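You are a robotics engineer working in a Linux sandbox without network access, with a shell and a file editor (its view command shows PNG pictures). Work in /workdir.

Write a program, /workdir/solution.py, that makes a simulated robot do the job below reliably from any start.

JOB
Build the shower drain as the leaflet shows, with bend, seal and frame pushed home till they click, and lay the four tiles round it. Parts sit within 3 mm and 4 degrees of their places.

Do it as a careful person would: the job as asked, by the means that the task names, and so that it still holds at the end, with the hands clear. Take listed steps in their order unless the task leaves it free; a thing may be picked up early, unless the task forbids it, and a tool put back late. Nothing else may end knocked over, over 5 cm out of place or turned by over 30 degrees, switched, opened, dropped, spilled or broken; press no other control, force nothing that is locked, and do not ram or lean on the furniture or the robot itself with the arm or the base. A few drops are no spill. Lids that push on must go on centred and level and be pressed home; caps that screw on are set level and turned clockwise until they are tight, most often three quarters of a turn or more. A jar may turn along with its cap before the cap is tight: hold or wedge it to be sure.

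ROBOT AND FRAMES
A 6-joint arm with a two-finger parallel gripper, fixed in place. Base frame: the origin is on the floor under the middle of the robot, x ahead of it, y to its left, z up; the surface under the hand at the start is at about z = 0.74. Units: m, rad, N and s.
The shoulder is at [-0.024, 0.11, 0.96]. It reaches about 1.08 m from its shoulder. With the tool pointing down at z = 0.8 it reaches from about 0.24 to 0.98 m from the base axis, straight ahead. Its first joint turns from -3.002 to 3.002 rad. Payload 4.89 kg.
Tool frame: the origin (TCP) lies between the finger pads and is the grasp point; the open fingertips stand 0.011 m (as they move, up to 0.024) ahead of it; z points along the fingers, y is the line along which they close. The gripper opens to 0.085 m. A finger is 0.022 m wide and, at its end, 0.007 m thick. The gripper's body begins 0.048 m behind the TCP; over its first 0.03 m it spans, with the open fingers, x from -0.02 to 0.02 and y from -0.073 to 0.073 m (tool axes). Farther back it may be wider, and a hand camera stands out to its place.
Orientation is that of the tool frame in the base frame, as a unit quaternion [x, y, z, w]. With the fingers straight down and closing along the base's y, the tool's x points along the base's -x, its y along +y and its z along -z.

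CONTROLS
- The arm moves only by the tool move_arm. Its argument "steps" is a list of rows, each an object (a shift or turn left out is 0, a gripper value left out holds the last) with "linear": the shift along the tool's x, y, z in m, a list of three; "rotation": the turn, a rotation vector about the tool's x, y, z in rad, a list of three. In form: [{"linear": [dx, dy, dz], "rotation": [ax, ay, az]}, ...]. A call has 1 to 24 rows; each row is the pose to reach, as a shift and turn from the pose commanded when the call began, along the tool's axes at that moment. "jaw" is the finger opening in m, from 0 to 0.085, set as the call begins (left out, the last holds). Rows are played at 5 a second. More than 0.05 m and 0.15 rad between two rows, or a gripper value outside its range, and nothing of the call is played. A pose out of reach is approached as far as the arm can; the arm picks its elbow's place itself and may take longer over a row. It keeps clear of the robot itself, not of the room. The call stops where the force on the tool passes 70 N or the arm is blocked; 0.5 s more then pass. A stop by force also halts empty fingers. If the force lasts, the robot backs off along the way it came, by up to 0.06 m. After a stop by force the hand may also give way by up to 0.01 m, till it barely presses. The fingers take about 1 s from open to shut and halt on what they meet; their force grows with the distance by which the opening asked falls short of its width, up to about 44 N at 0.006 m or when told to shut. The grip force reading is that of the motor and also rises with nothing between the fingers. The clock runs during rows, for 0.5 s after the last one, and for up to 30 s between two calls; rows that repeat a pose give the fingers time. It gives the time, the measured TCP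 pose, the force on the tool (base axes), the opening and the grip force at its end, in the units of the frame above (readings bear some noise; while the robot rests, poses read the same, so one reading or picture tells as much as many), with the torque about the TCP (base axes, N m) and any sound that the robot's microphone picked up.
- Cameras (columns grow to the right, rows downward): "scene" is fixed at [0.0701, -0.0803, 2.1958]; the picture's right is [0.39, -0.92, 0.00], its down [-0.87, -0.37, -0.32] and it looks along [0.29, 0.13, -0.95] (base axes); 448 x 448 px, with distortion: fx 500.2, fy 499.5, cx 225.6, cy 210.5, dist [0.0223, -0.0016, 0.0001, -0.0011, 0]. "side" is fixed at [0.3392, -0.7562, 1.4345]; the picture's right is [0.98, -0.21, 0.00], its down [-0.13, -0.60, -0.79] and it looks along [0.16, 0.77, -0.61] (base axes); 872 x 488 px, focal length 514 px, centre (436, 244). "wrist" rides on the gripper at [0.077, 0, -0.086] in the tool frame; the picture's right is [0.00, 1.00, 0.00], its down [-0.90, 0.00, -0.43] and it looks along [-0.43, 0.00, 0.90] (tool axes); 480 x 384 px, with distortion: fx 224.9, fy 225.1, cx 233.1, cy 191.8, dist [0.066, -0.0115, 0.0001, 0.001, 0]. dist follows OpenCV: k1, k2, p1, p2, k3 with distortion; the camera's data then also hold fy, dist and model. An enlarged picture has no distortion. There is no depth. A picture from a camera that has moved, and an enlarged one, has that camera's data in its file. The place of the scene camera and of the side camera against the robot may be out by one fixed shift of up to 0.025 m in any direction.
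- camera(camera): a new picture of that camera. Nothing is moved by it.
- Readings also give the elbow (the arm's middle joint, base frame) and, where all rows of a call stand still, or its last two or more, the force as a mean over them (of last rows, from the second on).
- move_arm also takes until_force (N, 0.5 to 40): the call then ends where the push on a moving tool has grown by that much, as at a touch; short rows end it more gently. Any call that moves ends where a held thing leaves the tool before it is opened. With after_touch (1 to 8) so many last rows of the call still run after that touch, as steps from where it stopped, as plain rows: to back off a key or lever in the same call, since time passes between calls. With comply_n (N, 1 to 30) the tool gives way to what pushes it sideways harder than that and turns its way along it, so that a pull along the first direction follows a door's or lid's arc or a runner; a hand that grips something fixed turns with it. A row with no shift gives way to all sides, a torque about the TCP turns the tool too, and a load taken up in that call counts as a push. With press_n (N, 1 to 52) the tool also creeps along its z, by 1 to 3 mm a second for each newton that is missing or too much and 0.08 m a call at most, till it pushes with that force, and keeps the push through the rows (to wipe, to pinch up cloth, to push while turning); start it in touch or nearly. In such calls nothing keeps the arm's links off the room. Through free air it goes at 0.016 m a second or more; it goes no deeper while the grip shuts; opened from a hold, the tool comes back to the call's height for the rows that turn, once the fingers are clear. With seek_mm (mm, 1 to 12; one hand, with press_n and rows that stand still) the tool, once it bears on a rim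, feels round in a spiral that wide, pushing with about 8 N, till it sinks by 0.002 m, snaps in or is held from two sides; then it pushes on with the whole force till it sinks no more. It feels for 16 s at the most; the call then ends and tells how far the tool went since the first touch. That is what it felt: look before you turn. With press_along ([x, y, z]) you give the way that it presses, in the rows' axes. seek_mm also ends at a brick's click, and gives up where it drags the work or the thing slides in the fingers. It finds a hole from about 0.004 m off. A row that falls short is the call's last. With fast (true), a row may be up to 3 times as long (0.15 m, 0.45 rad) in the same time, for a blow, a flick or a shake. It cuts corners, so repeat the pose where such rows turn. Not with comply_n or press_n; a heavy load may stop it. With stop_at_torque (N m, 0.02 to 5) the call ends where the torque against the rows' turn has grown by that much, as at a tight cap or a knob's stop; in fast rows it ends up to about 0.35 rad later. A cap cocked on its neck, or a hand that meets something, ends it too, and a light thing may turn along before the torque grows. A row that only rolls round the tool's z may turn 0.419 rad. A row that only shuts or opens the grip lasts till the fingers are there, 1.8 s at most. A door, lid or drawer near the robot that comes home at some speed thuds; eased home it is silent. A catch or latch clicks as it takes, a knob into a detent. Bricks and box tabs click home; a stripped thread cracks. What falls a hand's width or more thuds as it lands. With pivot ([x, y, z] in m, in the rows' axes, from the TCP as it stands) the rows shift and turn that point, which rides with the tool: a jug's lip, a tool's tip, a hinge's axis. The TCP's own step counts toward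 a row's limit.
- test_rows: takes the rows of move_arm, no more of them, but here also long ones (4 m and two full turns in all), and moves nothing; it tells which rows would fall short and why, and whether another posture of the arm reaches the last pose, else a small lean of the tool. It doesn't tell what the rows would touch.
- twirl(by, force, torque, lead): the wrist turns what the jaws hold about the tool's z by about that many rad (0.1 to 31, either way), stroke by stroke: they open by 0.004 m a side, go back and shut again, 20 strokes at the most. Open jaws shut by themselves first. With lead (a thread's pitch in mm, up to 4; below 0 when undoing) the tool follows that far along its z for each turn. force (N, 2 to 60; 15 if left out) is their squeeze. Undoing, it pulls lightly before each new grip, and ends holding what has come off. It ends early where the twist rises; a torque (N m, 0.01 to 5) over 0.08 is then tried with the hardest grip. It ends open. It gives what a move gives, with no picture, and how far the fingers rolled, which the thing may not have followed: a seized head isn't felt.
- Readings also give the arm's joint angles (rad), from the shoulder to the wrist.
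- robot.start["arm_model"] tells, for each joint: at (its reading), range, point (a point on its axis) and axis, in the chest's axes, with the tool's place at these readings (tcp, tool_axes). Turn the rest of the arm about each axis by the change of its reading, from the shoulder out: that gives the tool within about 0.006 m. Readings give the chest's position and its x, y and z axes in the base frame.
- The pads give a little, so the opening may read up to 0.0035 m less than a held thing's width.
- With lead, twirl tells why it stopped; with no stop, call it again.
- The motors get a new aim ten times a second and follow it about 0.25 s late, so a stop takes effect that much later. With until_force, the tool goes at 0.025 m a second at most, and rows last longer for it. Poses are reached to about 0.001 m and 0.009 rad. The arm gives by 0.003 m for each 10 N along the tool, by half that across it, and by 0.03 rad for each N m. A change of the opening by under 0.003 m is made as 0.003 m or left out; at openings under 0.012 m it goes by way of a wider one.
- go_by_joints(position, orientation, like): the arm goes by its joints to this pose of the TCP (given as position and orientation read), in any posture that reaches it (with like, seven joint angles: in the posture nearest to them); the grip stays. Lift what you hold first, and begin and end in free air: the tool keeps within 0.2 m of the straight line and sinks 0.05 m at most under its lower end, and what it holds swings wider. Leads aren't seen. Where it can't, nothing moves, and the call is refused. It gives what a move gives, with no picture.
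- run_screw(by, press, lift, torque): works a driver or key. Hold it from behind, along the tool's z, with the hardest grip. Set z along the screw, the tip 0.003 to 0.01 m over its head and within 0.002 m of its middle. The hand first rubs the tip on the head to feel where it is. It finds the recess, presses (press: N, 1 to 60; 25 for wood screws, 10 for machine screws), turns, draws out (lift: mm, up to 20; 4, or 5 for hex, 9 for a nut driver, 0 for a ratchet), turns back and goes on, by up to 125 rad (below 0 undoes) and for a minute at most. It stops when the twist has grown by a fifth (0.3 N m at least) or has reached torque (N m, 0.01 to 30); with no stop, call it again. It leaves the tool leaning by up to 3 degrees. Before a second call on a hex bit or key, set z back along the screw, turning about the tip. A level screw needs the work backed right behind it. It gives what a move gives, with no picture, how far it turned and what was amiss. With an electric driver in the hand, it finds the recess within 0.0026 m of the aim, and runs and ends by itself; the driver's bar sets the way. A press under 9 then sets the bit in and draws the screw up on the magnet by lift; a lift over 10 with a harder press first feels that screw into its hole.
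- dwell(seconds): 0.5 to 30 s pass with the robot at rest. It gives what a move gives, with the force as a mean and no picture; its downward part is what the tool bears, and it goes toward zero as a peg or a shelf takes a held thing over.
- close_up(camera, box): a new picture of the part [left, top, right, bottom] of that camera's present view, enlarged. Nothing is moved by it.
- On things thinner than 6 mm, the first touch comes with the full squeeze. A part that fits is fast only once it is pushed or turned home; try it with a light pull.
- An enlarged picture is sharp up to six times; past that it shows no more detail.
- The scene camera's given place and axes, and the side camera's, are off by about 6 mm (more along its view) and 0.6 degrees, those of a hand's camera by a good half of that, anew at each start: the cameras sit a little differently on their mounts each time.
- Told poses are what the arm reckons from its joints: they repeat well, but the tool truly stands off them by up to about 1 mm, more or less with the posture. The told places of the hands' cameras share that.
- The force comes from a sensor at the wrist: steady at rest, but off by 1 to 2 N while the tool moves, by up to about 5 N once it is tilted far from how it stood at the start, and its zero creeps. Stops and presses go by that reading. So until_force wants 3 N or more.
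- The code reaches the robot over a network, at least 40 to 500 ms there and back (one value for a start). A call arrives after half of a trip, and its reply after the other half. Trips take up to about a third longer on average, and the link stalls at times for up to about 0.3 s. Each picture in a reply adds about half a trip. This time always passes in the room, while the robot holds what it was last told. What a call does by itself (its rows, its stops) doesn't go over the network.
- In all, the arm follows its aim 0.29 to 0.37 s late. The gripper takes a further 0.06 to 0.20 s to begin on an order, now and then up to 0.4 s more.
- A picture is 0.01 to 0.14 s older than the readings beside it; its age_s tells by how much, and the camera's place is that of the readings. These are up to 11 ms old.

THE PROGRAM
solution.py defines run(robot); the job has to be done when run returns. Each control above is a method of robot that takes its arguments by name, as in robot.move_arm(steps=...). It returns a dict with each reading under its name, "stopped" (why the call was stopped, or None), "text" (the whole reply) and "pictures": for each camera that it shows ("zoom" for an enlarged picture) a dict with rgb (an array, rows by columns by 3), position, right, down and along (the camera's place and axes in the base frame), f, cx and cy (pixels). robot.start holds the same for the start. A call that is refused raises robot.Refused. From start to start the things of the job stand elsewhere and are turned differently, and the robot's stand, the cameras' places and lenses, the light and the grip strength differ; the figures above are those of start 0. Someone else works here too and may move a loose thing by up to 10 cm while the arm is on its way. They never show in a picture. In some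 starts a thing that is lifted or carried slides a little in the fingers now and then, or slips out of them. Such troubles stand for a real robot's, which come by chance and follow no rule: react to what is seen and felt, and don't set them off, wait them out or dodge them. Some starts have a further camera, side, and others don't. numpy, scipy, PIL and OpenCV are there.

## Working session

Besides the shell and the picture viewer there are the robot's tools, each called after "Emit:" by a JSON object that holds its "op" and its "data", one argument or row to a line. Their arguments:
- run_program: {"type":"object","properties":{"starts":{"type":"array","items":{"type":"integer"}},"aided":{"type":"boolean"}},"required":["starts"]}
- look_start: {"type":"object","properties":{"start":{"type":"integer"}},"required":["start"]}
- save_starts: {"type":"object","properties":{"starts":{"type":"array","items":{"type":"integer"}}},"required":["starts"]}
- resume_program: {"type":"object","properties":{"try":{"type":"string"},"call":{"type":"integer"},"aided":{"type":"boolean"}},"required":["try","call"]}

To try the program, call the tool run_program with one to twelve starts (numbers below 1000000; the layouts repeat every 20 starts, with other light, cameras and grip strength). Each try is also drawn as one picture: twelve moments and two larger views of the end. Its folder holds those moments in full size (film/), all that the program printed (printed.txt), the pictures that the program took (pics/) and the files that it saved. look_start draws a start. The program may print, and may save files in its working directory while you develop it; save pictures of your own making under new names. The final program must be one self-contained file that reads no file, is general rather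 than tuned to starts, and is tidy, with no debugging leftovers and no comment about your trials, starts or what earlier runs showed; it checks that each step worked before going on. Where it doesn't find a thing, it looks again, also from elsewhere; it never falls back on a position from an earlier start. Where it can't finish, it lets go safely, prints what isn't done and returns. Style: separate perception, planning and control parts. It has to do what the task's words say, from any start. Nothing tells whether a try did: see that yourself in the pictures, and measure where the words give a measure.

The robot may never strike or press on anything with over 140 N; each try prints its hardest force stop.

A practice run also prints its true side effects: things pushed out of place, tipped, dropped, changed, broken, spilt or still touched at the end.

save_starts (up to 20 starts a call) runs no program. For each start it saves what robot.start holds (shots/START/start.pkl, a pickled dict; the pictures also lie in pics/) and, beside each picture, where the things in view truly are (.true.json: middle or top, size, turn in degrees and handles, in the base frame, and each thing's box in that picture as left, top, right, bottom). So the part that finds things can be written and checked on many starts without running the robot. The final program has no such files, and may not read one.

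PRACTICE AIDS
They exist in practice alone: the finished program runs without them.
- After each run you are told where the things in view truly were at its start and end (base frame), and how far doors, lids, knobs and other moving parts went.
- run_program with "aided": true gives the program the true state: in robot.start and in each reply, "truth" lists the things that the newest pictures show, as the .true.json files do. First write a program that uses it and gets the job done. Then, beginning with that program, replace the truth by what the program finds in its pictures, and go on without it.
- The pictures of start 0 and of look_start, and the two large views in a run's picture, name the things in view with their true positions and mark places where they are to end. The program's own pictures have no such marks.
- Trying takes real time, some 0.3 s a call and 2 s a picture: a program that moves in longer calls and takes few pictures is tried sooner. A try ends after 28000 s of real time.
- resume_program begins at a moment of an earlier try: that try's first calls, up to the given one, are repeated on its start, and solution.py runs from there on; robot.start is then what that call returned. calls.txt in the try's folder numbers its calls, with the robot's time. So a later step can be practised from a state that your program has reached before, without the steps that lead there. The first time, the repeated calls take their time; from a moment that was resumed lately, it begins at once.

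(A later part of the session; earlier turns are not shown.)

```bash
cd /workdir && cat src/30_plan.py src/40_arm.py
```

```text
# ======================================================================================
# Planning
# ======================================================================================

class Setback(Exception):
    """A step did not go as planned; it may be tried again."""


class Linkage:
    """What the arm can reach with its elbow up, from the lengths in its model."""

    def __init__(self, start):
        model = start['arm_model']
        points, axes = np.array(model['point']), np.array(model['axis'])
        self.shoulder = points[0] + start['chest position']
        self.side_step = (points[5] - points[0]) @ axes[1]
        self.length = sum(norm(np.cross(points[b] - points[a], axes[1])) for a, b in ((1, 3), (3, 4)))
        self.wrist = abs((points[6] - points[5]) @ axes[5])
        self.hand = (np.array(model['tcp']) - points[5]) @ axes[6]
        self.roll_limit = model['range'][6][1] - 0.12

    def bearing(self, pose):
        """The angle of the first joint."""
        x, y, _ = place(pose, -self.hand * Z) - self.shoulder
        return np.arctan2(y, x) - np.arcsin(min(1.0, self.side_step / np.hypot(x, y)))

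    def wrist_joints(self, pose):
        """Where the three wrist joints lie, from the hand to the forearm."""
        sideways = spin(self.bearing(pose))[:3, 1]
        last = place(pose, -self.hand * Z)
        middle = last - self.wrist * unit(np.cross(pose[:3, 2], sideways))
        return np.array([last, middle, middle - self.side_step * sideways])

    def stretch_and_roll(self, pose):
        last, middle, _ = self.wrist_joints(pose)
        outward, span = last - middle, middle - self.shoulder
        roll = np.arctan2(-outward @ pose[:3, 1], -outward @ pose[:3, 0])
        return np.sqrt(max(span @ span - self.side_step ** 2, 0)), roll

    def roll(self, pose):
        return self.stretch_and_roll(pose)[1]

    def reaches(self, pose):
        stretch, roll = self.stretch_and_roll(pose)
        return 0.125 < stretch < self.length - 0.008 and abs(roll) < self.roll_limit

    def drawn_in(self, pose):
        """The pose, moved towards the robot as far as the arm's length asks."""
        inward = 0.004 * unit((self.shoulder - pose[:3, 3]) * [1, 1, 0])
        for _ in range(150):
            if self.stretch_and_roll(pose)[0] < self.length - 0.012:
                break
            pose = shift(*inward) @ pose
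        return pose

    def way(self, start, end, step):
        """Poses along a straight line; the hand turns the way round that its last joint allows."""
        ends = []
        for pose in (start, end):
            upright, bearing = pose @ turn(-np.pi * Y), self.bearing(pose)
            yaw = bearing + self.roll(pose)
            yaw += wrap(heading(upright) - yaw)
            ends.append(np.r_[pose[:3, 3], yaw, rotation_vector(upright @ spin(-yaw))])
        change = ends[1] - ends[0]
        count = int(np.ceil(max(norm(change[:3]) / step, norm(change[3:]) / 0.13, 1)))
        return [shift(*v[:3]) @ turn(v[4:]) @ pointing_down((0, 0, 0), v[3])
                for v in np.linspace(*ends, count + 1)[1:]]


def way_up(tool):
    """The steepest direction in which open fingers leave what lies between them."""
    return unit(Z - tool[2, 1] * tool[:3, 1])


def hand_clearance(tool, opening, points):
    """The gap between the points and the hand, as it comes down to a pose; gaps ahead of it count more."""
    boxes = hand_boxes(opening)
    local = place(inv(tool), points)
    local = local[(np.abs(local[:, 1]) < 0.085) & (np.abs(local[:, 0]) < 0.16) & (local[:, 2] < 0.03)]
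    gap = 0.01
    for back in (0.0, 0.007, 0.015, 0.03, 0.05):
        moved = (local - back * way_up(tool) @ tool[:3, :3])[:, None]
        outside = np.maximum(boxes[:, 0] - moved, moved - boxes[:, 1]) * [1, 1, 5]
        gap = outside.max(2).min(initial=gap)
    return gap


def level_gap(points, others):
    """The least distance, seen from above, between two sets of points."""
    return KDTree(others[:, :2]).query(points[:, :2])[0].min() if len(others) else np.inf


@dataclass(eq=False)
class Part:
    kind: Kind
    seat: np.ndarray  # where it belongs
    pose: np.ndarray = None  # where it was last seen or let go
    tumbled: bool = False  # it has fallen and has not been seen since
    clicked: bool = False
    done: bool = False
    failed_grips: list = field(default_factory=list)

    @property
    def hull(self):
        return place(self.pose, self.kind.shape.hull)

    @property
    def middle(self):
        return place(self.pose, self.kind.middle)

    @property
    def offset(self):
        """The way from its seat to it, in the seat's axes."""
        return place(inv(self.seat), self.middle) - self.kind.middle

    @property
    def twist(self):
        return wrap(heading(inv(self.seat) @ self.pose), self.kind.period) if self.kind.period else 0.0

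    def within(self, distance, degrees):
        """Whether it is this near to its seat."""
        return norm(self.offset) < distance and np.hypot(tilt(self.pose), self.twist) < np.radians(degrees)


@dataclass(eq=False)
class Grip:
    tool: np.ndarray
    pinch: Pinch
    fits: bool  # whether the part can go to its seat with it
    cost: float


class Bench:
    """What is known of the bench."""

    def __init__(self, board, tint):
        self.board, self.tint = board, tint
        self.top = board[2, 3]
        self.level = self.top - BOARD_HEIGHT
        self.parts = [Part(kind, board @ seat) for kind, seat in LEAFLET]
        self.outlet = place(board @ OUTLET_PLACE, OUTLET.hull)
        self.fixed = np.vstack([place(board, BOARD.hull), self.outlet])
        self.grate_rest = np.zeros((0, 3))
        self.views = []

    def part(self, kind):
        return next(part for part in self.parts if part.kind is kind)

    def others(self, part):
        return [other for other in self.parts if other is not part and other.pose is not None]

    def obstacles(self, part):
        return np.vstack([self.fixed] + [other.hull for other in self.others(part)])

    def screens(self, part):
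        """What may hide a part from the camera."""
        frame = self.part(FRAME)
        return [(BOARD, self.board)] + ([(FRAME.shape, frame.pose)] if frame.done and part is not frame else [])

    def over_board(self, point, margin=0.0):
        return np.abs(place(inv(self.board), point)[:2]).max() < 0.12 + margin

    def ground(self, points):
        """The height, under each point, of the bench or of the leaflet that leans behind the floor piece."""
        along, behind, _ = place(inv(self.board), points).T
        return self.level + np.clip(1.37 * (behind - 0.125), 0, 0.28) * (np.abs(along) < 0.29)

    def allows(self, part, pose):
        """Whether a part can be there: borne by something, inside nothing, and not its twin."""
        hull = place(pose, part.kind.shape.hull)
        height = hull[:, 2].min() - self.level
        borne = (height < 0.025 or (hull[:, 2] < self.ground(hull)).any()
                 or KDTree(self.obstacles(part)).query(hull)[0].min() < 0.007)
        sunk = BOARD.contains(place(inv(self.board), hull) + ring(2.5, 2.5, count=4)[:, None]).all(0).mean()
        twins = [other for other in self.others(part) if other.kind is part.kind or other.done and other.kind in TILES]
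        taken = part.kind in TILES and any(norm(twin.middle - place(pose, TILE.middle)) < 0.008 for twin in twins)
        return height > -0.004 and borne and sunk < 0.04 and not taken

    def levelled(self, part):
        """The part's pose, set straight if it stands upright on the bench or on the floor piece; else None."""
        for level in [self.level + height for height in part.kind.stands_on] + [self.top]:
            if tilt(part.pose) < 0.045 and abs(part.pose[2, 3] - level) < 0.0018:
                upright = spin(heading(part.pose))
                return shift(*(part.middle - place(upright, part.kind.middle))[:2], level) @ upright
        return None

    def bend_room(self):
        """The points that the bend and the fingers round it pass on their way onto the outlet."""
        seat = self.part(BEND).seat
        fingers = [(x, y, 0) for x in np.arange(-0.06, -0.025, 0.005) for y in np.arange(-0.046, 0.05, 0.004)]
        points = np.vstack([BEND.shape.hull, fingers])
        return np.vstack([place(seat @ shift(x), points) for x in np.arange(0, 0.041, 0.008)])

    def in_way_of_bend(self):
        """The parts that have to go before the bend can be fitted; the outermost comes first."""
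        room = self.bend_room()
        blocking = [part for part in self.others(self.part(BEND)) if level_gap(part.hull, room) < 0.01]
        return sorted(blocking, key=lambda part: -norm(part.middle - self.outlet.mean(0)))


class Planner:
    """Chooses grips, places and ways that are in reach and clear of everything."""

    PITCHES = np.radians(np.arange(-128, 129, 8))
    PITCH_RANGE = (-0.85, 1.1)  # within it the hand clears a bench on which the fingers work

    def __init__(self, bench, linkage):
        self.bench, self.linkage = bench, linkage

    def clearance(self, tool, opening, points):
        """The room round the hand; none if it is out of reach, or if the hand or the wrist comes too low."""
        corners = place(tool, corners_of(hand_boxes(opening)))
        margins = np.where(corners_of(hand_boxes(opening))[:, 2] < -0.03, 0.004, -0.001)
        joints = self.linkage.wrist_joints(tool)
        if (not self.linkage.reaches(tool) or (corners[:, 2] < self.bench.ground(corners) + margins).any()
                or (joints[:, 2] < self.bench.ground(joints + 0.06 * self.bench.board[:3, 1]) + 0.085).any()
                or norm(points[:, None] - joints, axis=2).min() < 0.085):
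            return 0.0
        return hand_clearance(tool, opening, points)

    def effort(self, tool, hand):
        """How awkward a tool pose is for the last joint."""
        roll = self.linkage.roll(tool)
        return 0.05 * abs(roll - self.linkage.roll(hand)) + 0.03 * abs(roll) + max(abs(roll) - 2.5, 0)

    def grips(self, part, pose, hand):
        """All grips on a part in this pose that keep the fingertips off what it lies on."""
        bench = self.bench
        for pinch in part.kind.pinches:
            centre = pose @ pinch.pose
            if abs(centre[2, 1]) > 0.65:
                continue
            on_board = bench.over_board(centre[:3, 3]) and apart(centre, bench.board) > 0.02
            floor = bench.top if on_board else bench.level
            boxes, lead = finger_boxes(pinch.width), fingertip_lead(pinch.width)
            for yaw, pitch, short in product((0, np.pi), self.PITCHES, (0, 0.003, 0.006)):
                tool = centre @ pointing_down(ORIGIN, yaw, pitch) @ shift(z=pinch.depth - short - lead)
                lean = lean_of(tool)
                if lean > self.PITCH_RANGE[1] + 0.07:
                    continue
                tool = shift(*way_up(tool) * max(floor + 0.001 - lowest_of(boxes, tool), 0)) @ tool
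                aside, _, ahead = place(inv(tool), centre[:3, 3])
                if abs(aside) > 0.006 or ahead > lead - 0.001 or not self.linkage.reaches(tool):
                    continue
                fits = (pinch.fits and pitch == 0
                        and self.choose_spin(part.kind, part.seat, inv(pose) @ tool, hand) is not None)
                left_over = abs(pitch - np.clip(pitch, *self.PITCH_RANGE))
                failed = sum(np.abs(tool - other).max() < 0.15 and apart(tool, other) < 0.01
                             for other in part.failed_grips)
                cost = (0 if fits else 1.2 + 0.5 * (abs(pitch) - left_over) ** 2 + 5 * left_over) + 0.5 * failed
                cost += lean ** 2 + 80 * (pinch.depth - lead + ahead) + self.effort(tool, hand)
                yield Grip(tool, pinch, fits, cost + 15 * norm(pinch.pose[:2, 3] - part.kind.middle[:2]))

    def choose_grip(self, part, hand, pose=None):
        """The grip that brings a part nearest to its seat and has room for the hand, or None."""
        pose = part.pose if pose is None else pose
        around, own = self.bench.obstacles(part), place(pose, part.kind.shape.hull)
        best = None
        for grip in sorted(self.grips(part, pose, hand), key=lambda grip: grip.cost):
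            if best and grip.cost >= best.cost:
                break
            room = self.clearance(grip.tool, grip.pinch.opening, around)
            grip.cost += 150 * max(0.006 - room, 0)
            if room > 0.0005 and hand_clearance(grip.tool, grip.pinch.opening, own) > 0.001:
                if best is None or grip.cost < best.cost:
                    best = grip
        return best

    def choose_spin(self, kind, goal, hold, hand):
        """Of the part's poses that look like the goal, the handiest for this hold, or None."""
        poses = [goal @ spin(angle) for angle in kind.spins()]
        return min((pose for pose in poses if self.linkage.reaches(pose @ hold)), default=None,
                   key=lambda pose: self.effort(pose @ hold, hand) + max(abs(self.linkage.roll(pose @ hold)) - 2, 0))

    def slides_freely(self, part, way):
        """Whether a part can be shifted by a level way without running into anything."""
        hull, around = part.hull, self.bench.obstacles(part)
        beside = KDTree(around[around[:, 2] > hull[:, 2].min() + 0.003])
        room = min(0.004, beside.query(hull)[0].min() - 0.001)
        return all(beside.query(hull + share * way)[0].min() >= room for share in (0.25, 0.5, 0.75, 1))

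    def way_out(self, part):
        """The shortest level shift that frees a part from under the outlet, the bend or the floor piece."""
        bench, hull, bend = self.bench, part.hull, self.bench.part(BEND)
        roof = np.vstack([bench.fixed] + ([bend.hull] if bend.done else []))
        roof = roof[roof[:, 2] > hull[:, 2].max()]
        if apart(part.pose, bench.board) < 0.06 or level_gap(hull, roof) > 0.005:
            return ORIGIN
        for way in np.vstack([ring(length, 0, count=24) for length in range(5, 90, 5)]):
            if level_gap(hull + way, roof) > 0.007 and self.slides_freely(part, way):
                return way
        return 0.02 * unit((part.middle - bench.board[:3, 3]) * [1, 1, 0])

    def choose_drag(self, part, hand):
        """A pose of the shut fingers on a part, and a level way after which it can be gripped."""
        hull, around = part.hull, self.bench.obstacles(part)
        spot = hull[np.argmax(hull[:, 2] - 0.3 * norm(hull[:, :2] - part.middle[:2], axis=1))]
        tools = [pointing_down(spot + 0.011 * abs(np.sin(pitch)) * Z, yaw, pitch) @ shift(z=-fingertip_lead(0))
                 for pitch, yaw in product((0, 0.3, 0.6, 0.9), ROUND)]
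        tools.sort(key=lambda tool: lean_of(tool) + self.effort(tool, hand))
        tools = [tool for tool in tools if self.clearance(shift(z=0.002) @ tool, 0, around) > 0.003]
        for length in (20, 45, 80):
            ways = [way for way in ring(length + 12, 0, count=12) if self.slides_freely(part, way)]
            for way in sorted(ways, key=lambda way: abs(norm((part.middle + way)[:2]) - 0.6)):
                tool = next((tool for tool in tools if self.linkage.reaches(shift(*way) @ tool)), None)
                stays = self.bench.over_board(part.middle + way, -0.01) or hull[:, 2].min() < self.bench.top - 0.01
                if tool is not None and stays and self.choose_grip(part, hand, shift(*unit(way) * length / 1000) @ part.pose):
                    return tool, way
        raise Setback('the fingers cannot get at it')

    def free_spots(self, part, room):
        """Bare spots in easy reach and with this much room, among the other parts; nearest first."""
        bench = self.bench
        xs, ys = np.arange(0.0, 0.9, 0.004), np.arange(-0.9, 0.9, 0.004)
        bare = bare_bench(bench.views, xs, ys, bench.level, bench.tint)[::5, ::5]
        spots = np.stack(np.meshgrid(xs[::5], ys[::5], [bench.level], indexing='ij'), -1)[:, :, 0][bare > 0.75 * room]
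        taken = KDTree(np.vstack([bench.obstacles(part), bench.bend_room(), bench.grate_rest])[:, :2])
        distance = norm(spots[:, :2], axis=1)
        behind = place(inv(bench.board), spots)[:, 1]
        spots = spots[(taken.query(spots[:, :2])[0] > room) & (distance > 0.4) & (distance < 0.8)
                      & (behind < 0.12 - room)]
        return spots[np.argsort(norm(spots - part.middle, axis=1))]

    def most_upright(self, kind, hold, opening):
        """The tool pose that brings a held part as upright onto the bench as the hand allows."""
        level, boxes = self.bench.level, hand_boxes(opening + 0.016)
        for angle in np.sign(hold[2, 0]) * np.radians(np.arange(0, 130, 3)):
            pose = kind.resting(level, turn(-angle * hold[:3, 1]))
            tool = shift(*-place(pose, kind.middle)[:2]) @ pose @ hold
            drop = max(level + 0.0005 - lowest_of(finger_boxes(opening), tool), 0)
            tool = shift(z=drop) @ tool
            if drop < 0.006 and lean_of(tool) < 1.2 and lowest_of(boxes[-4:], tool) > level + 0.004:
                break
        return tool

    def places_aside(self, part, hold, opening, hand):
        """Tool poses at which the held part can be set down, the nearest first."""
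        upright = self.most_upright(part.kind, hold, opening)
        around = self.bench.obstacles(part)
        for room in (0.035, 0.015):
            for spot in self.free_spots(part, part.kind.radius + room):
                tools = [shift(*spot[:2]) @ spin(angle) @ upright for angle in ROUND]
                for tool in sorted(tools, key=lambda tool: self.effort(tool, hand)):
                    if self.clearance(tool, opening + 0.016, around) > 0.008:
                        yield tool
                        break

    def search_points(self, start):
        """Points all over the bench, the nearest to a start first."""
        grid = [(x, y, -BOARD_HEIGHT) for x in np.arange(-0.8, 0.81, 0.2) for y in (0.2, 0.0, -0.2, -0.4)]
        points = place(self.bench.board, grid)
        distance = norm(points[:, :2], axis=1)
        return sorted(points[(distance > 0.25) & (distance < 1.05)], key=lambda point: norm(point - start))


# ======================================================================================
# Control
# ======================================================================================

class Arm:
    """Moves the tool to poses in the base frame, and keeps track of its aim and of what it holds."""

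    GIVE = 0.0003  # how far the arm yields for each newton

    def __init__(self, robot):
        self.robot = robot
        self.linkage = Linkage(robot.start)
        self.reply = robot.start
        self.aim = self.pose
        self.held_width = None
        self.clicks = 0

    @property
    def pose(self):
        return shift(*self.reply['position']) @ turn(Rotation.from_quat(self.reply['orientation']).as_rotvec())

    @property
    def opening(self):
        return self.reply['opening']

    @property
    def force(self):
        return np.array(self.reply['ft_force'])

    def holds(self):
        return (self.held_width is not None and self.reply['grip_force'] > 8
                and abs(self.opening - self.held_width) < 0.0045)

    def call(self, poses, **options):
        """Plays poses in one call; returns why it stopped, or an empty string."""
        rows = [inv(self.aim) @ pose for pose in poses]
        steps = [{'linear': row[:3, 3].tolist(), 'rotation': rotation_vector(row).tolist()} for row in rows]
        try:
            self.reply = self.robot.move_arm(steps=steps, **options)
        except self.robot.Refused as refusal:
            raise Setback(f'a move was refused ({refusal})') from None
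        self.clicks += any(word in str(self.reply.get('heard')) for word in ('snap', 'click'))
        stopped = self.reply['stopped'] or ''
        if "row's line" in stopped:
            fine = [pose for a, b in zip([self.aim] + poses, poses) for pose in self.linkage.way(a, b, 0.0003)]
            self.aim = min(reversed(fine), key=lambda pose: norm(pose[:3, 3] - self.reply['position']))
        else:
            self.aim = self.pose if stopped else poses[-1]
        return stopped

    def move(self, *goals, step=0.045, rest=0, **options):
        """Goes through the goals and rests for some rows; False if until_force ended it."""
        poses = [pose for a, b in zip((self.aim,) + goals, goals) for pose in self.linkage.way(a, b, step)]
        poses += poses[-1:] * rest
        for first in range(0, len(poses), 22):
            stopped = self.call(poses[first:first + 22], **options)
            if self.held_width is not None and not self.holds():
                self.held_width = None
                raise Setback('it slipped out of the fingers')
            if 'left the tool' in stopped:
                ahead = [goal for goal in goals[:-1] if goal[2, 3] > self.aim[2, 3] + 0.002]
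                return self.move(*ahead, goals[-1], step=step, rest=rest, **options)
            if 'as much as was asked' in stopped:
                return False
            if stopped:
                raise Setback(f'the arm {stopped}')
        return True

    def travel(self, *goals, **options):
        """Goes through free air, comes to rest, and trims the reckoned aim by the measured pose."""
        for _ in range(2):
            self.move(*goals, rest=2, **options)
            off = inv(self.aim) @ self.pose
            slip, twist = off[:3, 3], rotation_vector(off)
            astray, askew = norm(slip) > 0.0015, norm(twist) > 0.014
            self.aim = self.aim @ shift(*slip * (1 if astray else 0.25)) @ turn(twist * (1 if askew else 0.25))
            if not (astray or askew):
                break
            goals = goals[-1:]

    def feel(self, *goals, force=5.0, step=0.004):
        """Goes gently towards the last goal till it touches; returns how much of the way is left."""
        if self.move(*goals, step=step, until_force=force):
            return 0.0
        return norm(goals[-1][:3, 3] - self.aim[:3, 3])

    def grip(self, width):
        self.call([self.aim], jaw=0.0)
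        self.held_width = width
        if not self.holds():
            self.call([self.aim] * 2)
        if not self.holds():
            self.held_width = None
            raise Setback(f'the fingers closed to {1000 * self.opening:.0f} mm, not {1000 * width:.0f} mm')

    def open(self, opening):
        self.held_width = None
        self.call([self.aim], jaw=float(np.clip(opening, 0.0, 0.085)))

    def press(self, way, force, rows=14):
        """Pushes along a way (base axes), eases off again, and returns the pose that was reached."""
        start = self.aim
        stopped = self.call([start] * rows, press_n=force, press_along=(way @ start[:3, :3]).tolist())
        reached = shift(*way * (way @ (self.pose - start)[:3, 3])) @ start
        if not stopped:
            self.aim = shift(*way * self.GIVE * max(-self.force @ way, 0.0)) @ reached
        self.call(self.linkage.way(self.aim, shift(*-0.002 * way) @ reached, 0.008))
        return reached
```

```bash
cd /workdir && cat src/50_job.py tools/tail.py tools/dev.py tools/lg.py tools/ed.py
```

```text
# ======================================================================================
# The job
# ======================================================================================

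class Handler:
    """Finds, picks up, carries and sets down the parts."""

    def __init__(self, robot):
        self.arm = Arm(robot)
        self.eye = Eye(robot, self.arm)
        self.linkage = self.arm.linkage
        self.bench = None
        self.held = None  # the part in the hand
        self.hold = None  # the tool's pose in that part's axes

    # ---- Moving about

    def raised(self, tool):
        """The pose over this one at which the hand and its load pass over everything."""
        top = self.bench.top if self.bench else BENCH_LEVEL + BOARD_HEIGHT
        boxes = hand_boxes(0.02)
        rise = top + 0.04 - tool[2, 3] - (boxes * tool[2, :3]).min(1).sum(1).min()
        if self.held:
            rise = max(rise, top + 0.025 - place(tool @ inv(self.hold), self.held.kind.shape.hull)[:, 2].min())
        return self.linkage.drawn_in(shift(z=max(rise, 0.0)) @ tool)

    def go_over(self, tool, **options):
        """Rises, if need be, and travels to over a pose."""
        goals = [self.raised(self.arm.aim), self.raised(tool)]
        if goals[0][2, 3] < self.arm.aim[2, 3] + 0.002:
            del goals[0]
        self.arm.travel(*goals, **options)

    def handy_yaw(self, point, yaw):
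        """The yaw next to this one that leaves the last joint some play."""
        bearing = self.linkage.bearing(pointing_down(point, yaw))
        return bearing + np.clip(wrap(yaw - bearing), -2.7, 2.7)

    # ---- Looking

    def overview(self, azimuth, distance=0.62):
        point = place(spin(azimuth), (distance, 0, BENCH_LEVEL + 0.47))
        self.go_over(self.eye.standing_at(point, azimuth + QUARTER, 0.2), jaw=0.085)
        return self.eye.look()

    def find_board(self):
        """Finds the floor piece and, from its tile marks, the hand camera's true place."""
        for distance in (0.62, 0.5, 0.72):
            for azimuth in np.radians([0, -18, 18, -36, 36, -54, 54, -72]):
                board = detect_board(self.overview(azimuth, distance))
                if board is not None and self.measure_board(board):
                    return
        raise Setback('the floor piece was not found')

    def measure_board(self, board):
        centre = board[:3, 3]
        bearing = self.linkage.bearing(pointing_down(centre, 0))
        views = []
        for k, side in enumerate(sorted(bearing + wrap(heading(board) + np.arange(4) * QUARTER - bearing))):
            stands = [(-0.19, 0.0, 0.29, -0.2), (0.0, 0.07 * (-1) ** k, 0.3, 0.3)]
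            for back, aside, height, pitch in stands[::(-1) ** k]:
                point = centre + place(spin(side), (back, aside, height))
                self.go_over(self.eye.standing_at(point, bearing + np.clip(side - bearing, -2.5, 2.5), pitch))
                views.append(self.eye.look())
        found = calibrate(views, BOARD, board)
        tint = np.median(blueness(np.vstack([view.colours(BOARD, found.pose) for view in views])))
        board = turn_to_outlet(views, found.pose, tint) if found.support > 0.7 else None
        if board is None:
            self.eye.mount_error[:] = 0
            return False
        self.bench = Bench(self.linkage, board, tint)
        return True

    def take_stock(self, attempt=0):
        """Looks the bench over and notes where the loose parts lie."""
        bench = self.bench
        azimuths = np.radians(np.arange(-54, 55, 18) if attempt % 2 == 0 else np.arange(-63, 64, 18))
        azimuths += np.arctan2(bench.board[1, 3], bench.board[0, 3])
        if np.arctan2(self.arm.aim[1, 3], self.arm.aim[0, 3]) > azimuths.mean():
            azimuths = azimuths[::-1]
        bench.views = [self.overview(azimuth, (0.62, 0.7, 0.5)[attempt % 3]) for azimuth in azimuths]
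        for kind in (BEND, SEAL, FRAME, CUP, DIP_TUBE, SIEVE, GRATE):
            part = bench.part(kind)
            if not part.done:
                part.pose = next(iter(self.spot(kind, 1)), part.pose)
        tiles = [part for part in bench.parts if part.kind in (BLUE_TILE, WHITE_TILE) and not part.done]
        poses = self.spot(TILE, len(tiles))
        tints = [max(tint_of(view, TILE, pose, bench.tint) for view in bench.views
                     if apart(view.pose, pose) < 0.15 + min(apart(v.pose, pose) for v in bench.views))
                 for pose in poses]
        ranked = [(tints[k], poses[k]) for k in np.argsort(tints)]
        complete = len(poses) == len(tiles)
        for part in tiles:
            blue = part.kind is BLUE_TILE
            fits = ranked and (complete or (ranked[-1][0] > 0.0 if blue else ranked[0][0] < 0.0))
            part.pose = ranked.pop(-1 if blue else 0)[1] if fits else None

    def spot(self, kind, count):
        """The poses of the best-seen parts of a kind in the overviews."""
        bench = self.bench
        rests = [kind.resting(bench.level + height) for height in kind.stands_on]
        sightings = [found for view in bench.views
                     for found in detect(view, kind, rests, view.eye, 0.42, bench.tint, count=count + 3)]
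        poses = []
        for found in sorted(sightings, key=lambda found: -found.support * min(1.0, found.in_sight + 0.15)):
            if found.support > 0.65 and not bench.over_board(found.pose[:3, 3]):
                if all(apart(found.pose, pose) > 0.045 for pose in poses):
                    poses.append(found.pose)
        return poses[:count]

    def look_down_on(self, point, yaw, height):
        tool = pointing_down((*point[:2], max(point[2], self.bench.level + 0.02) + height), self.handy_yaw(point, yaw))
        self.go_over(tool, jaw=0.085)

    def is_another(self, part, pose):
        """Whether a pose is that of another part of the same shape."""
        return any(apart(other.pose, pose) < 0.02 and abs(other.pose[2, 3] - pose[2, 3]) < 0.005
                   for other in self.bench.others(part) if other.kind.grips is part.kind.grips)

    def look_closely(self, part):
        """Measures a part where it is thought to be; False if it is not there."""
        bench, kind = self.bench, part.kind
        grip = bench.choose_grip(part, self.arm.aim)
        tool = part.pose @ grip.tool if grip else pointing_down((0, 0, 0), np.arctan2(*part.middle[1::-1]))
        self.look_down_on(part.middle, heading(tool @ turn(-np.pi * Y)), 0.128)
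        view = self.eye.zoom(part.hull, 0.02)
        sightings = detect(view, kind, [shift(z=part.pose[2, 3])], part.middle, 0.03, bench.tint, count=2)
        if not sightings or sightings[0].support < 0.6 or self.is_another(part, sightings[0].pose):
            return False
        part.pose = sightings[0].pose
        return True

    def look_around(self, part):
        """Seeks a part near where it was; False if it is not there."""
        bench, kind = self.bench, part.kind
        self.look_down_on(part.middle, heading(self.arm.aim @ turn(-np.pi * Y)), 0.26)
        rests = [kind.resting(bench.level + height) for height in kind.stands_on]
        for found in detect(self.eye.look(), kind, rests, part.middle, 0.16, bench.tint, count=5):
            if found.support > 0.65 and not self.is_another(part, found.pose):
                part.pose = found.pose
                return True
        return False

    def locate(self, part):
        for attempt in range(4):
            if attempt:
                self.take_stock(attempt)
            if part.pose is not None:
                if self.look_closely(part) or (self.look_around(part) and self.look_closely(part)):
                    return
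        raise Setback('it was not found')

    def check_hold(self):
        """Measures how the held part sits in the fingers."""
        kind, tool = self.held.kind, self.arm.pose
        expected = tool @ inv(self.hold)
        view = self.eye.zoom(place(expected, kind.shape.hull), 0.01)
        best = fit([view], kind.shape, expected, PINCHED, 0.002, axes=tool[:3, :3])
        if best.support < 0.5:
            raise Setback('it does not sit in the fingers as it should')
        self.hold = inv(best.pose) @ tool

    def inspect(self, part, screens=()):
        """Measures a part that has been let go on or near its seat."""
        middle = place(part.seat, part.kind.middle)
        yaw = heading(self.arm.aim @ turn(-np.pi * Y))
        self.look_down_on(np.r_[middle[:2], max(middle[2], self.bench.top - 0.02)] + place(spin(yaw), 0.03 * X), yaw, 0.1)
        view = self.eye.zoom(place(part.seat, part.kind.shape.hull), 0.015)
        sightings = [fit([view], part.kind.shape, guess, LYING if part.kind.grips is TILE_GRIPS else LOOSE, 0.003, screens) for guess in (part.seat, part.pose)]
        best = max(sightings, key=lambda found: found.support)
        if best.support < 0.45:
            raise Setback('it is not to be seen at its place')
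        part.pose = best.pose

    # ---- Handling

    def pick_up(self, part):
        grip = self.bench.choose_grip(part, self.arm.aim)
        if grip is None:
            raise Setback('it is out of reach')
        self.take(part, grip)

    def take(self, part, grip):
        arm, tool = self.arm, part.pose @ grip.tool
        near = self.linkage.drawn_in(tool @ shift(z=-0.03))
        arm.travel(self.raised(near), near, jaw=grip.opening)
        if arm.feel(tool, step=0.005) > 0.002:
            raise Setback('the fingers met something on their way down')
        arm.grip(grip.width)
        self.held, self.hold = part, inv(part.pose) @ arm.pose
        way_out = self.bench.way_out(part)
        if way_out.any():
            arm.move(shift(z=0.0015) @ arm.aim, shift(*way_out + 0.0015 * Z) @ arm.aim, step=0.006)
        arm.move(self.linkage.drawn_in(shift(z=0.02) @ arm.aim), step=0.01)

    def let_go(self, play=0.008):
        self.held.pose = self.arm.pose @ inv(self.hold)
        self.held = None
        self.arm.open(self.arm.opening + play)

    def set_aside(self):
        """Sets the held part down on a free spot of the bench."""
        part, bench = self.held, self.bench
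        part.pose = self.arm.pose @ inv(self.hold)
        upright = part.kind.resting(bench.level, spin(heading(part.pose)))
        tried = []
        for spot in np.vstack([bench.free_spots(part, part.kind.radius + room) for room in (0.035, 0.015)]):
            tool = shift(*(spot - place(upright, part.kind.middle))[:2]) @ upright @ self.hold
            if len(tried) < 3 and self.linkage.reaches(tool) and all(norm(spot - other) > 0.1 for other in tried):
                tried.append(spot)
                self.go_over(tool)
                self.arm.move(shift(z=0.07) @ tool)
                if self.arm.feel(shift(z=-0.002) @ tool, step=0.005) < 0.008:
                    self.let_go()
                    part.pose = part.kind.resting(bench.level, tool @ inv(self.hold))
                    return
        raise Setback('there is no free spot to set it down')


class Fitter(Handler):
    """Does the leaflet's steps."""

    def bring(self, goal, offset):
        """Brings the held part to an offset from its goal, and returns the tool's pose at that goal."""
        goal = self.bench.choose_spin(self.held.kind, goal, self.hold, self.arm.aim)
        if goal is None:
            raise Setback('its place cannot be reached with this grip')
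        self.go_over(shift(*offset) @ goal @ self.hold)
        self.check_hold()
        return goal @ self.hold

    def thread(self, tool, way, gap, enough, force=6.0):
        """Feeds the held part along a way from a gap before the tool pose, till at most enough is left.

        Where it catches on an edge, it is drawn back a little and tried to the side.
        """
        arm = self.arm
        arm.travel(shift(*-gap * way) @ tool)
        left = arm.feel(tool, force=force)
        first = unit(np.cross(way, tool[:3, 1]))
        for k in range(14):
            if left <= enough:
                return
            aside = turn(2.4 * k * way)[:3, :3] @ first * 0.0006 * np.sqrt(1 + k)
            back = shift(*-0.002 * way) @ arm.aim
            left = arm.feel(back, shift(*aside - (left + 0.002) * way) @ tool, shift(*aside) @ tool,
                            force=force, step=0.003)
        if left > enough:
            raise Setback('it does not go in')

    def lower_in(self, part, floor, entry):
        """Lowers the held part from over the height entry towards its seat and lets it go.

        The fingertips stop over the height floor; both heights count from the floor piece's top.
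        """
        top = self.bench.top
        tool = self.bring(part.seat, np.zeros(3))
        gap = top + entry + 0.004 - part.seat[2, 3]
        tips = tool[2, 3] + (finger_boxes(self.arm.opening) * tool[2, :3]).min(1).sum(1).min()
        short = max(top + floor + 0.001 - tips, -0.001)
        self.thread(shift(z=short) @ tool, -Z, gap - short, 0.003)
        self.let_go(0.006)

    def press_home(self, part, height):
        """Presses a ring-shaped part down with a fingertip on either side till it clicks."""
        arm, clicks = self.arm, self.arm.clicks
        point = place(self.bench.board, (0, 0, height + fingertip_lead(0.064)))
        bearing = self.linkage.bearing(pointing_down(point, 0))
        for turn_by in (0, QUARTER, -QUARTER / 2):
            tool = pointing_down(point, bearing + turn_by)
            self.go_over(tool, jaw=0.064)
            arm.move(shift(z=0.015) @ tool)
            arm.feel(shift(z=-0.002) @ tool)
            arm.press(-Z, 50)
            arm.move(shift(z=0.015) @ tool)
            if arm.clicks > clicks:
                part.clicked = True
                return
        raise Setback('it did not click')

    def fit_bend(self, part):
        arm, inward = self.arm, -self.bench.board[:3, 0]
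        clicks = arm.clicks
        tool = self.bring(part.seat, -0.034 * inward)
        before = shift(*-0.034 * inward) @ tool
        arm.move(shift(z=0.055) @ before)
        if arm.feel(before, step=0.005) > 0:
            raise Setback('something lies in front of the outlet')
        arm.travel(before)
        self.check_hold()
        self.thread(part.seat @ self.hold, inward, 0.03, 0.019, force=10)
        arm.press(inward, 50)
        part.clicked = arm.clicks > clicks
        self.let_go(0.016)

    def fit_seal(self, part):
        self.lower_in(part, 0.0, 0.0)
        self.inspect(part)
        self.press_home(part, 0.0)

    def fit_frame(self, part):
        self.lower_in(part, 0.0, 0.0)
        self.inspect(part)
        self.press_home(part, 0.003)

    def fit_cup(self, part):
        self.lower_in(part, -0.02, 0.003)

    def fit_dip_tube(self, part):
        self.lower_in(part, 0.003, 0.003)

    def fit_grate(self, part):
        """Dips one corner into the frame, slides it against the rim there, and lays the grate flat."""
        arm, frame = self.arm, self.bench.part(FRAME).pose
        twist = wrap(heading(frame) - heading(part.seat), QUARTER)
        seat = shift(*(frame - part.seat)[:2, 3]) @ part.seat @ spin(twist)
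        tool = self.bring(seat, np.zeros(3))
        corner = seat[:3, 0] + seat[:3, 1]
        dipped = turned_about(seat[:3, 3], 0.035 * np.cross(Z, corner)) @ tool
        arm.travel(shift(*0.012 * Z - 0.0015 * corner) @ dipped)
        arm.feel(shift(*0.0055 * Z - 0.0015 * corner) @ dipped, step=0.002)
        arm.move(shift(*0.0055 * Z + 0.0012 * corner) @ dipped, shift(*0.0035 * Z + 0.0012 * corner) @ dipped,
                 shift(*0.0015 * Z + 0.0012 * corner) @ tool, step=0.0008)
        arm.feel(shift(*-0.001 * Z + 0.0005 * corner) @ tool, step=0.001)
        self.let_go()

    def lay_tile(self, part):
        """Sets the tile down with room for a finger between it and the frame, then slides it in."""
        arm, inward = self.arm, part.seat[:3, 1]
        tool = self.bring(shift(*-0.014 * inward) @ part.seat, np.zeros(3))
        arm.travel(shift(z=0.014) @ tool)
        if arm.feel(shift(z=-0.001) @ tool, step=0.003) > 0.007:
            raise Setback('it does not come down on the floor piece')
        self.let_go(0.005)
        self.slide(part, inward, 0.025, 0.02)

    def slide(self, part, way, half_size, run_up):
        """Pushes a tile along a way to its seat, with the sides of both fingertips."""
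        opening = 0.085 if half_size < 0.05 else 0.025
        point = part.seat[:3, 3] - (half_size + 0.011) * way + (0.003 + fingertip_lead(opening)) * Z
        tools = [pointing_down(point, np.arctan2(way[1], way[0]) + flip) for flip in (0, np.pi)]
        tool = min(tools, key=lambda pose: abs(self.linkage.roll(pose)))
        start = shift(*-run_up * way) @ tool
        self.go_over(start)
        self.arm.travel(shift(z=0.022) @ start, jaw=opening)
        if self.arm.feel(start, step=0.005) > 0.002:
            raise Setback('there is no room for the fingers beside it')
        self.arm.feel(tool, force=8, step=0.003)
        self.arm.move(shift(*-0.004 * way) @ self.arm.aim)

    def clear_outlet(self):
        for part in self.bench.in_way_of_bend():
            self.locate(part)
            self.pick_up(part)
            self.set_aside()

    def install(self, part):
        methods = {BEND: self.fit_bend, SEAL: self.fit_seal, FRAME: self.fit_frame, CUP: self.fit_cup,
                   DIP_TUBE: self.fit_dip_tube, SIEVE: self.fit_cup, GRATE: self.fit_grate}
        if part.kind is BEND:
            self.clear_outlet()
        self.locate(part)
        self.pick_up(part)
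        methods.get(part.kind, self.lay_tile)(part)
        self.inspect(part)
        part.done = True

    def build(self):
        self.find_board()
        self.take_stock()
        for part in self.bench.parts:
            for _ in range(2):
                try:
                    self.install(part)
                    break
                except Setback as setback:
                    print(f'{part.kind.name}: {setback}')
                    if self.held and self.arm.holds():
                        self.set_aside()
                    elif self.held:
                        self.let_go()
                        part.pose = part.kind.resting(self.bench.level, shift(*part.pose[:2, 3]))
                    else:
                        self.arm.open(self.arm.opening + 0.01)


def run(robot):
    Fitter(robot).build()


# ---------------------------------------------------------------- development logging only
import pickle, sys, time, functools, traceback
LOG = []; STATE = {}; _LINES = []; _print = print
def print(*a): _LINES.append(' '.join(map(str, a)))
def _fmt(p):
    return 'None' if p is None else '(%.1f %.1f %.1f h%.1f t%.1f)' % (*(p[:3, 3] * 1000), np.degrees(heading(p)), np.degrees(tilt(p)))
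def _t(): return '%6.1f' % STATE['arm'].reply['t']
def _truth(kind):
    out = []
    for t in STATE.get('truth') or []:
        if all(w in t['name'] for w in kind.name.split()) and 'rest' not in t['name']:
            out.append((t['centre'], t['yaw'], t['tilt']))
    return out or ''
class _Robot:
    def __init__(s, r): s.r = r; s.start = r.start; s.Refused = r.Refused; s.n = 0
    def __getattr__(s, n):
        f = getattr(s.r, n)
        def g(**k):
            s.n += 1
            r = f(**k)
            if r.get('truth') and r.get('pictures'): STATE['truth'] = r['truth']
            if n == 'move_arm' and (r['stopped'] or r.get('heard') or 'press_n' in k):
                print('%6.1f   #%d %s %s F%s w%.1f/%.0f %s %s' % (r['t'], s.n, sys._getframe(3).f_code.co_name, r['position'], r['ft_force'], r['opening'] * 1000, r['grip_force'], r.get('heard') or '', (r['stopped'] or '').replace('the force on the tool changed by as much as was asked', 'touch').split(';')[0][11:]))
            return r
        return g
_view = Eye.view
def _view2(self, picture):
    STATE['arm'] = self.arm
    f = STATE.get('job')
    LOG.append(dict(pic=dict(picture), tool=self.arm.pose, opening=self.arm.opening, who=sys._getframe(2).f_code.co_name, truth=STATE.get('truth'), t=self.arm.reply['t'], n=self.robot.n,
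                    part=STATE.get('part'), held=f.held.kind.name if f and f.held else None, hold=f.hold if f else None,
                    poses=[p.pose for p in f.bench.parts] if f and f.bench else None))
    return _view(self, picture)
Eye.view = _view2
_fit = fit
def fit(*a, **k):
    r = _fit(*a, **k); STATE.setdefault('fits', []).append(round(float(r.support), 2)); return r
def _wrap(name):
    if not hasattr(Fitter, name): return
    f = getattr(Fitter, name)
    def g(self, *a, **k):
        STATE['job'] = self; STATE['fits'] = []
        part = a[0] if a and isinstance(a[0], Part) else self.held
        if part: STATE['part'] = self.bench.parts.index(part)
        hold = self.hold; r = 'raised'
        try:
            r = f(self, *a, **k); return r
        finally:
            head = '%s #%d p%d %s %s' % (_t(), self.eye.robot.n, len(LOG) - 1, name, part.kind.name if part else '')
            fits = sorted(STATE['fits'])[::-1][:4]
            if name == 'check_hold':
                c = part.kind.middle; d = inv(self.hold) @ hold
                print(head, 'moved', np.round((place(inv(self.hold), c) - place(inv(hold), c)) * 1000, 1), np.round(np.degrees(rotation_vector(d)), 1), fits, 'w%.1f' % (self.arm.opening * 1000), np.round(place(self.arm.pose @ inv(self.hold), c), 4), _truth(part.kind))
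                LOG[-1]['result'] = self.arm.pose @ inv(self.hold)
            elif name == 'inspect':
                print(head, r, _fmt(inv(part.seat) @ part.pose), fits, _truth(part.kind)); LOG[-1]['result'] = part.pose
            elif name == 'measure_board':
                print(head, r, _fmt(self.bench.board) if self.bench else None, np.round(self.eye.mount_error * 1000, 1))
            elif name == 'take_stock':
                print(head, ' '.join(p.kind.name + _fmt(p.pose) for p in self.bench.parts if not p.done))
            else:
                print(head, r if isinstance(r, (bool, str, type(None))) else '', _fmt(part.pose) if part else '', fits, _truth(part.kind) if part and name.startswith('look') else '')
                if part and r is True: LOG[-1]['result'] = part.pose
    setattr(Fitter, name, g)
for _n in 'measure_board take_stock look_closely look_around check_hold inspect set_aside set_upright draw_near'.split(): _wrap(_n)
_run = run
def run(robot):
    t0 = time.time()
    try:
        _run(_Robot(robot))
    except Exception:
        print(traceback.format_exc()); _print('EXCEPTION')
    finally:
        f = STATE.get('job')
        for l in LOG: l['pic']['rgb'] = cv2.imencode('.png', np.asarray(l['pic']['rgb']))[1]
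        pickle.dump(dict(log=LOG, err=f.eye.mount_error, board=f.bench.board if f.bench else None, tint=f.bench.tint if f.bench else None), open('log.pkl', 'wb'))
        print('real %.0f s cpu %.0f s' % (time.time() - t0, time.process_time()))
        open('log.txt', 'w').write('\n'.join(_LINES) + '\n')
import glob,pickle,json,time,sys
exec(''.join(open(f).read() for f in sorted(glob.glob('/workdir/src/[0-8]*.py'))))
np.set_printoptions(precision=4,suppress=True,linewidth=170)
MOUNT=shift(0.077,0,-0.086); MOUNT[:3,:3]=np.array([[0,1,0],[-0.903,0,-0.429],[-0.429,0,0.903]]).T
def mkview(pic,err,opening=0.085):
    return View(pic,err,View(pic,err).told@inv(MOUNT),opening)
def overlay(v,sh,pose,k=1):
    im=(255*(v.rgb/255)**0.7).astype(np.uint8); im[v.blocked>0]//=2
    im=cv2.resize(im,None,fx=k,fy=k,interpolation=cv2.INTER_CUBIC)
    m=EdgeMatch(v,sh,pose,0.0008)
    if len(m.points):
      for p,ok in zip(m.pixels,m.agrees(pose)): cv2.circle(im,tuple(int(x) for x in np.round(((p+0.5)*k-0.5)*16)),16,(0,255,0) if ok else (255,0,0),-1,cv2.LINE_AA,4)
    return im
def sheet(I,f='tmp/a.png',cols=4,scale=1):
    I=list(I)
    while len(I)%cols: I.append(I[0]*0)
    im=np.vstack([np.hstack(I[k:k+cols]) for k in range(0,len(I),cols)])
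    cv2.imwrite(f,cv2.resize(im,None,fx=scale,fy=scale,interpolation=cv2.INTER_AREA)[...,::-1])
exec(open('/workdir/tools/dev.py').read())
def load(run):
    d=pickle.load(open(glob.glob(f'/workdir/runs/{run}*/log.pkl')[0] if not glob.glob(f'/workdir/runs/{run}/log.pkl') else f'/workdir/runs/{run}/log.pkl','rb'))
    for l in d['log']:
        l['pic']['rgb']=cv2.imdecode(l['pic']['rgb'],1)
        l['kind']=LEAFLET[l['part']][0] if l['part'] is not None else None
    return d
def vw(d,i):
    l=d['log'][i]; return View(l['pic'],d['err'],l['tool'],l['opening'])
def show(d,idx,cols=3,scale=1,ov=True):
    I=[]
    for i in idx:
        l=d['log'][i]; v=vw(d,i)
        im=overlay(v,l['kind'].shape,l['result']) if ov and l.get('result') is not None else (255*(v.rgb/255)**0.7).astype(np.uint8)
        im=np.ascontiguousarray(cv2.resize(im,(480,384)))
        cv2.putText(im,f"{i} {l['who']}",(4,16),0,0.55,(255,255,0),1,cv2.LINE_AA); I.append(im)
    sheet(I,cols=min(cols,len(I)),scale=scale)
if __name__=='__main__' and len(sys.argv)>2 and sys.argv[0].endswith('lg.py'):
    a=sys.argv[2:]; ov='raw' not in a
    idx=[int(x) for x in a if x.isdigit()]
    show(load(sys.argv[1]),idx,cols=3 if len(idx)<10 else 4,scale=1 if len(idx)<10 else 0.75,ov=ov)
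def sub(f,a,b):
    f='/workdir/'+f
    s=open(f).read(); assert s.count(a)==1,(f,a,s.count(a)); open(f,'w').write(s.replace(a,b))
```

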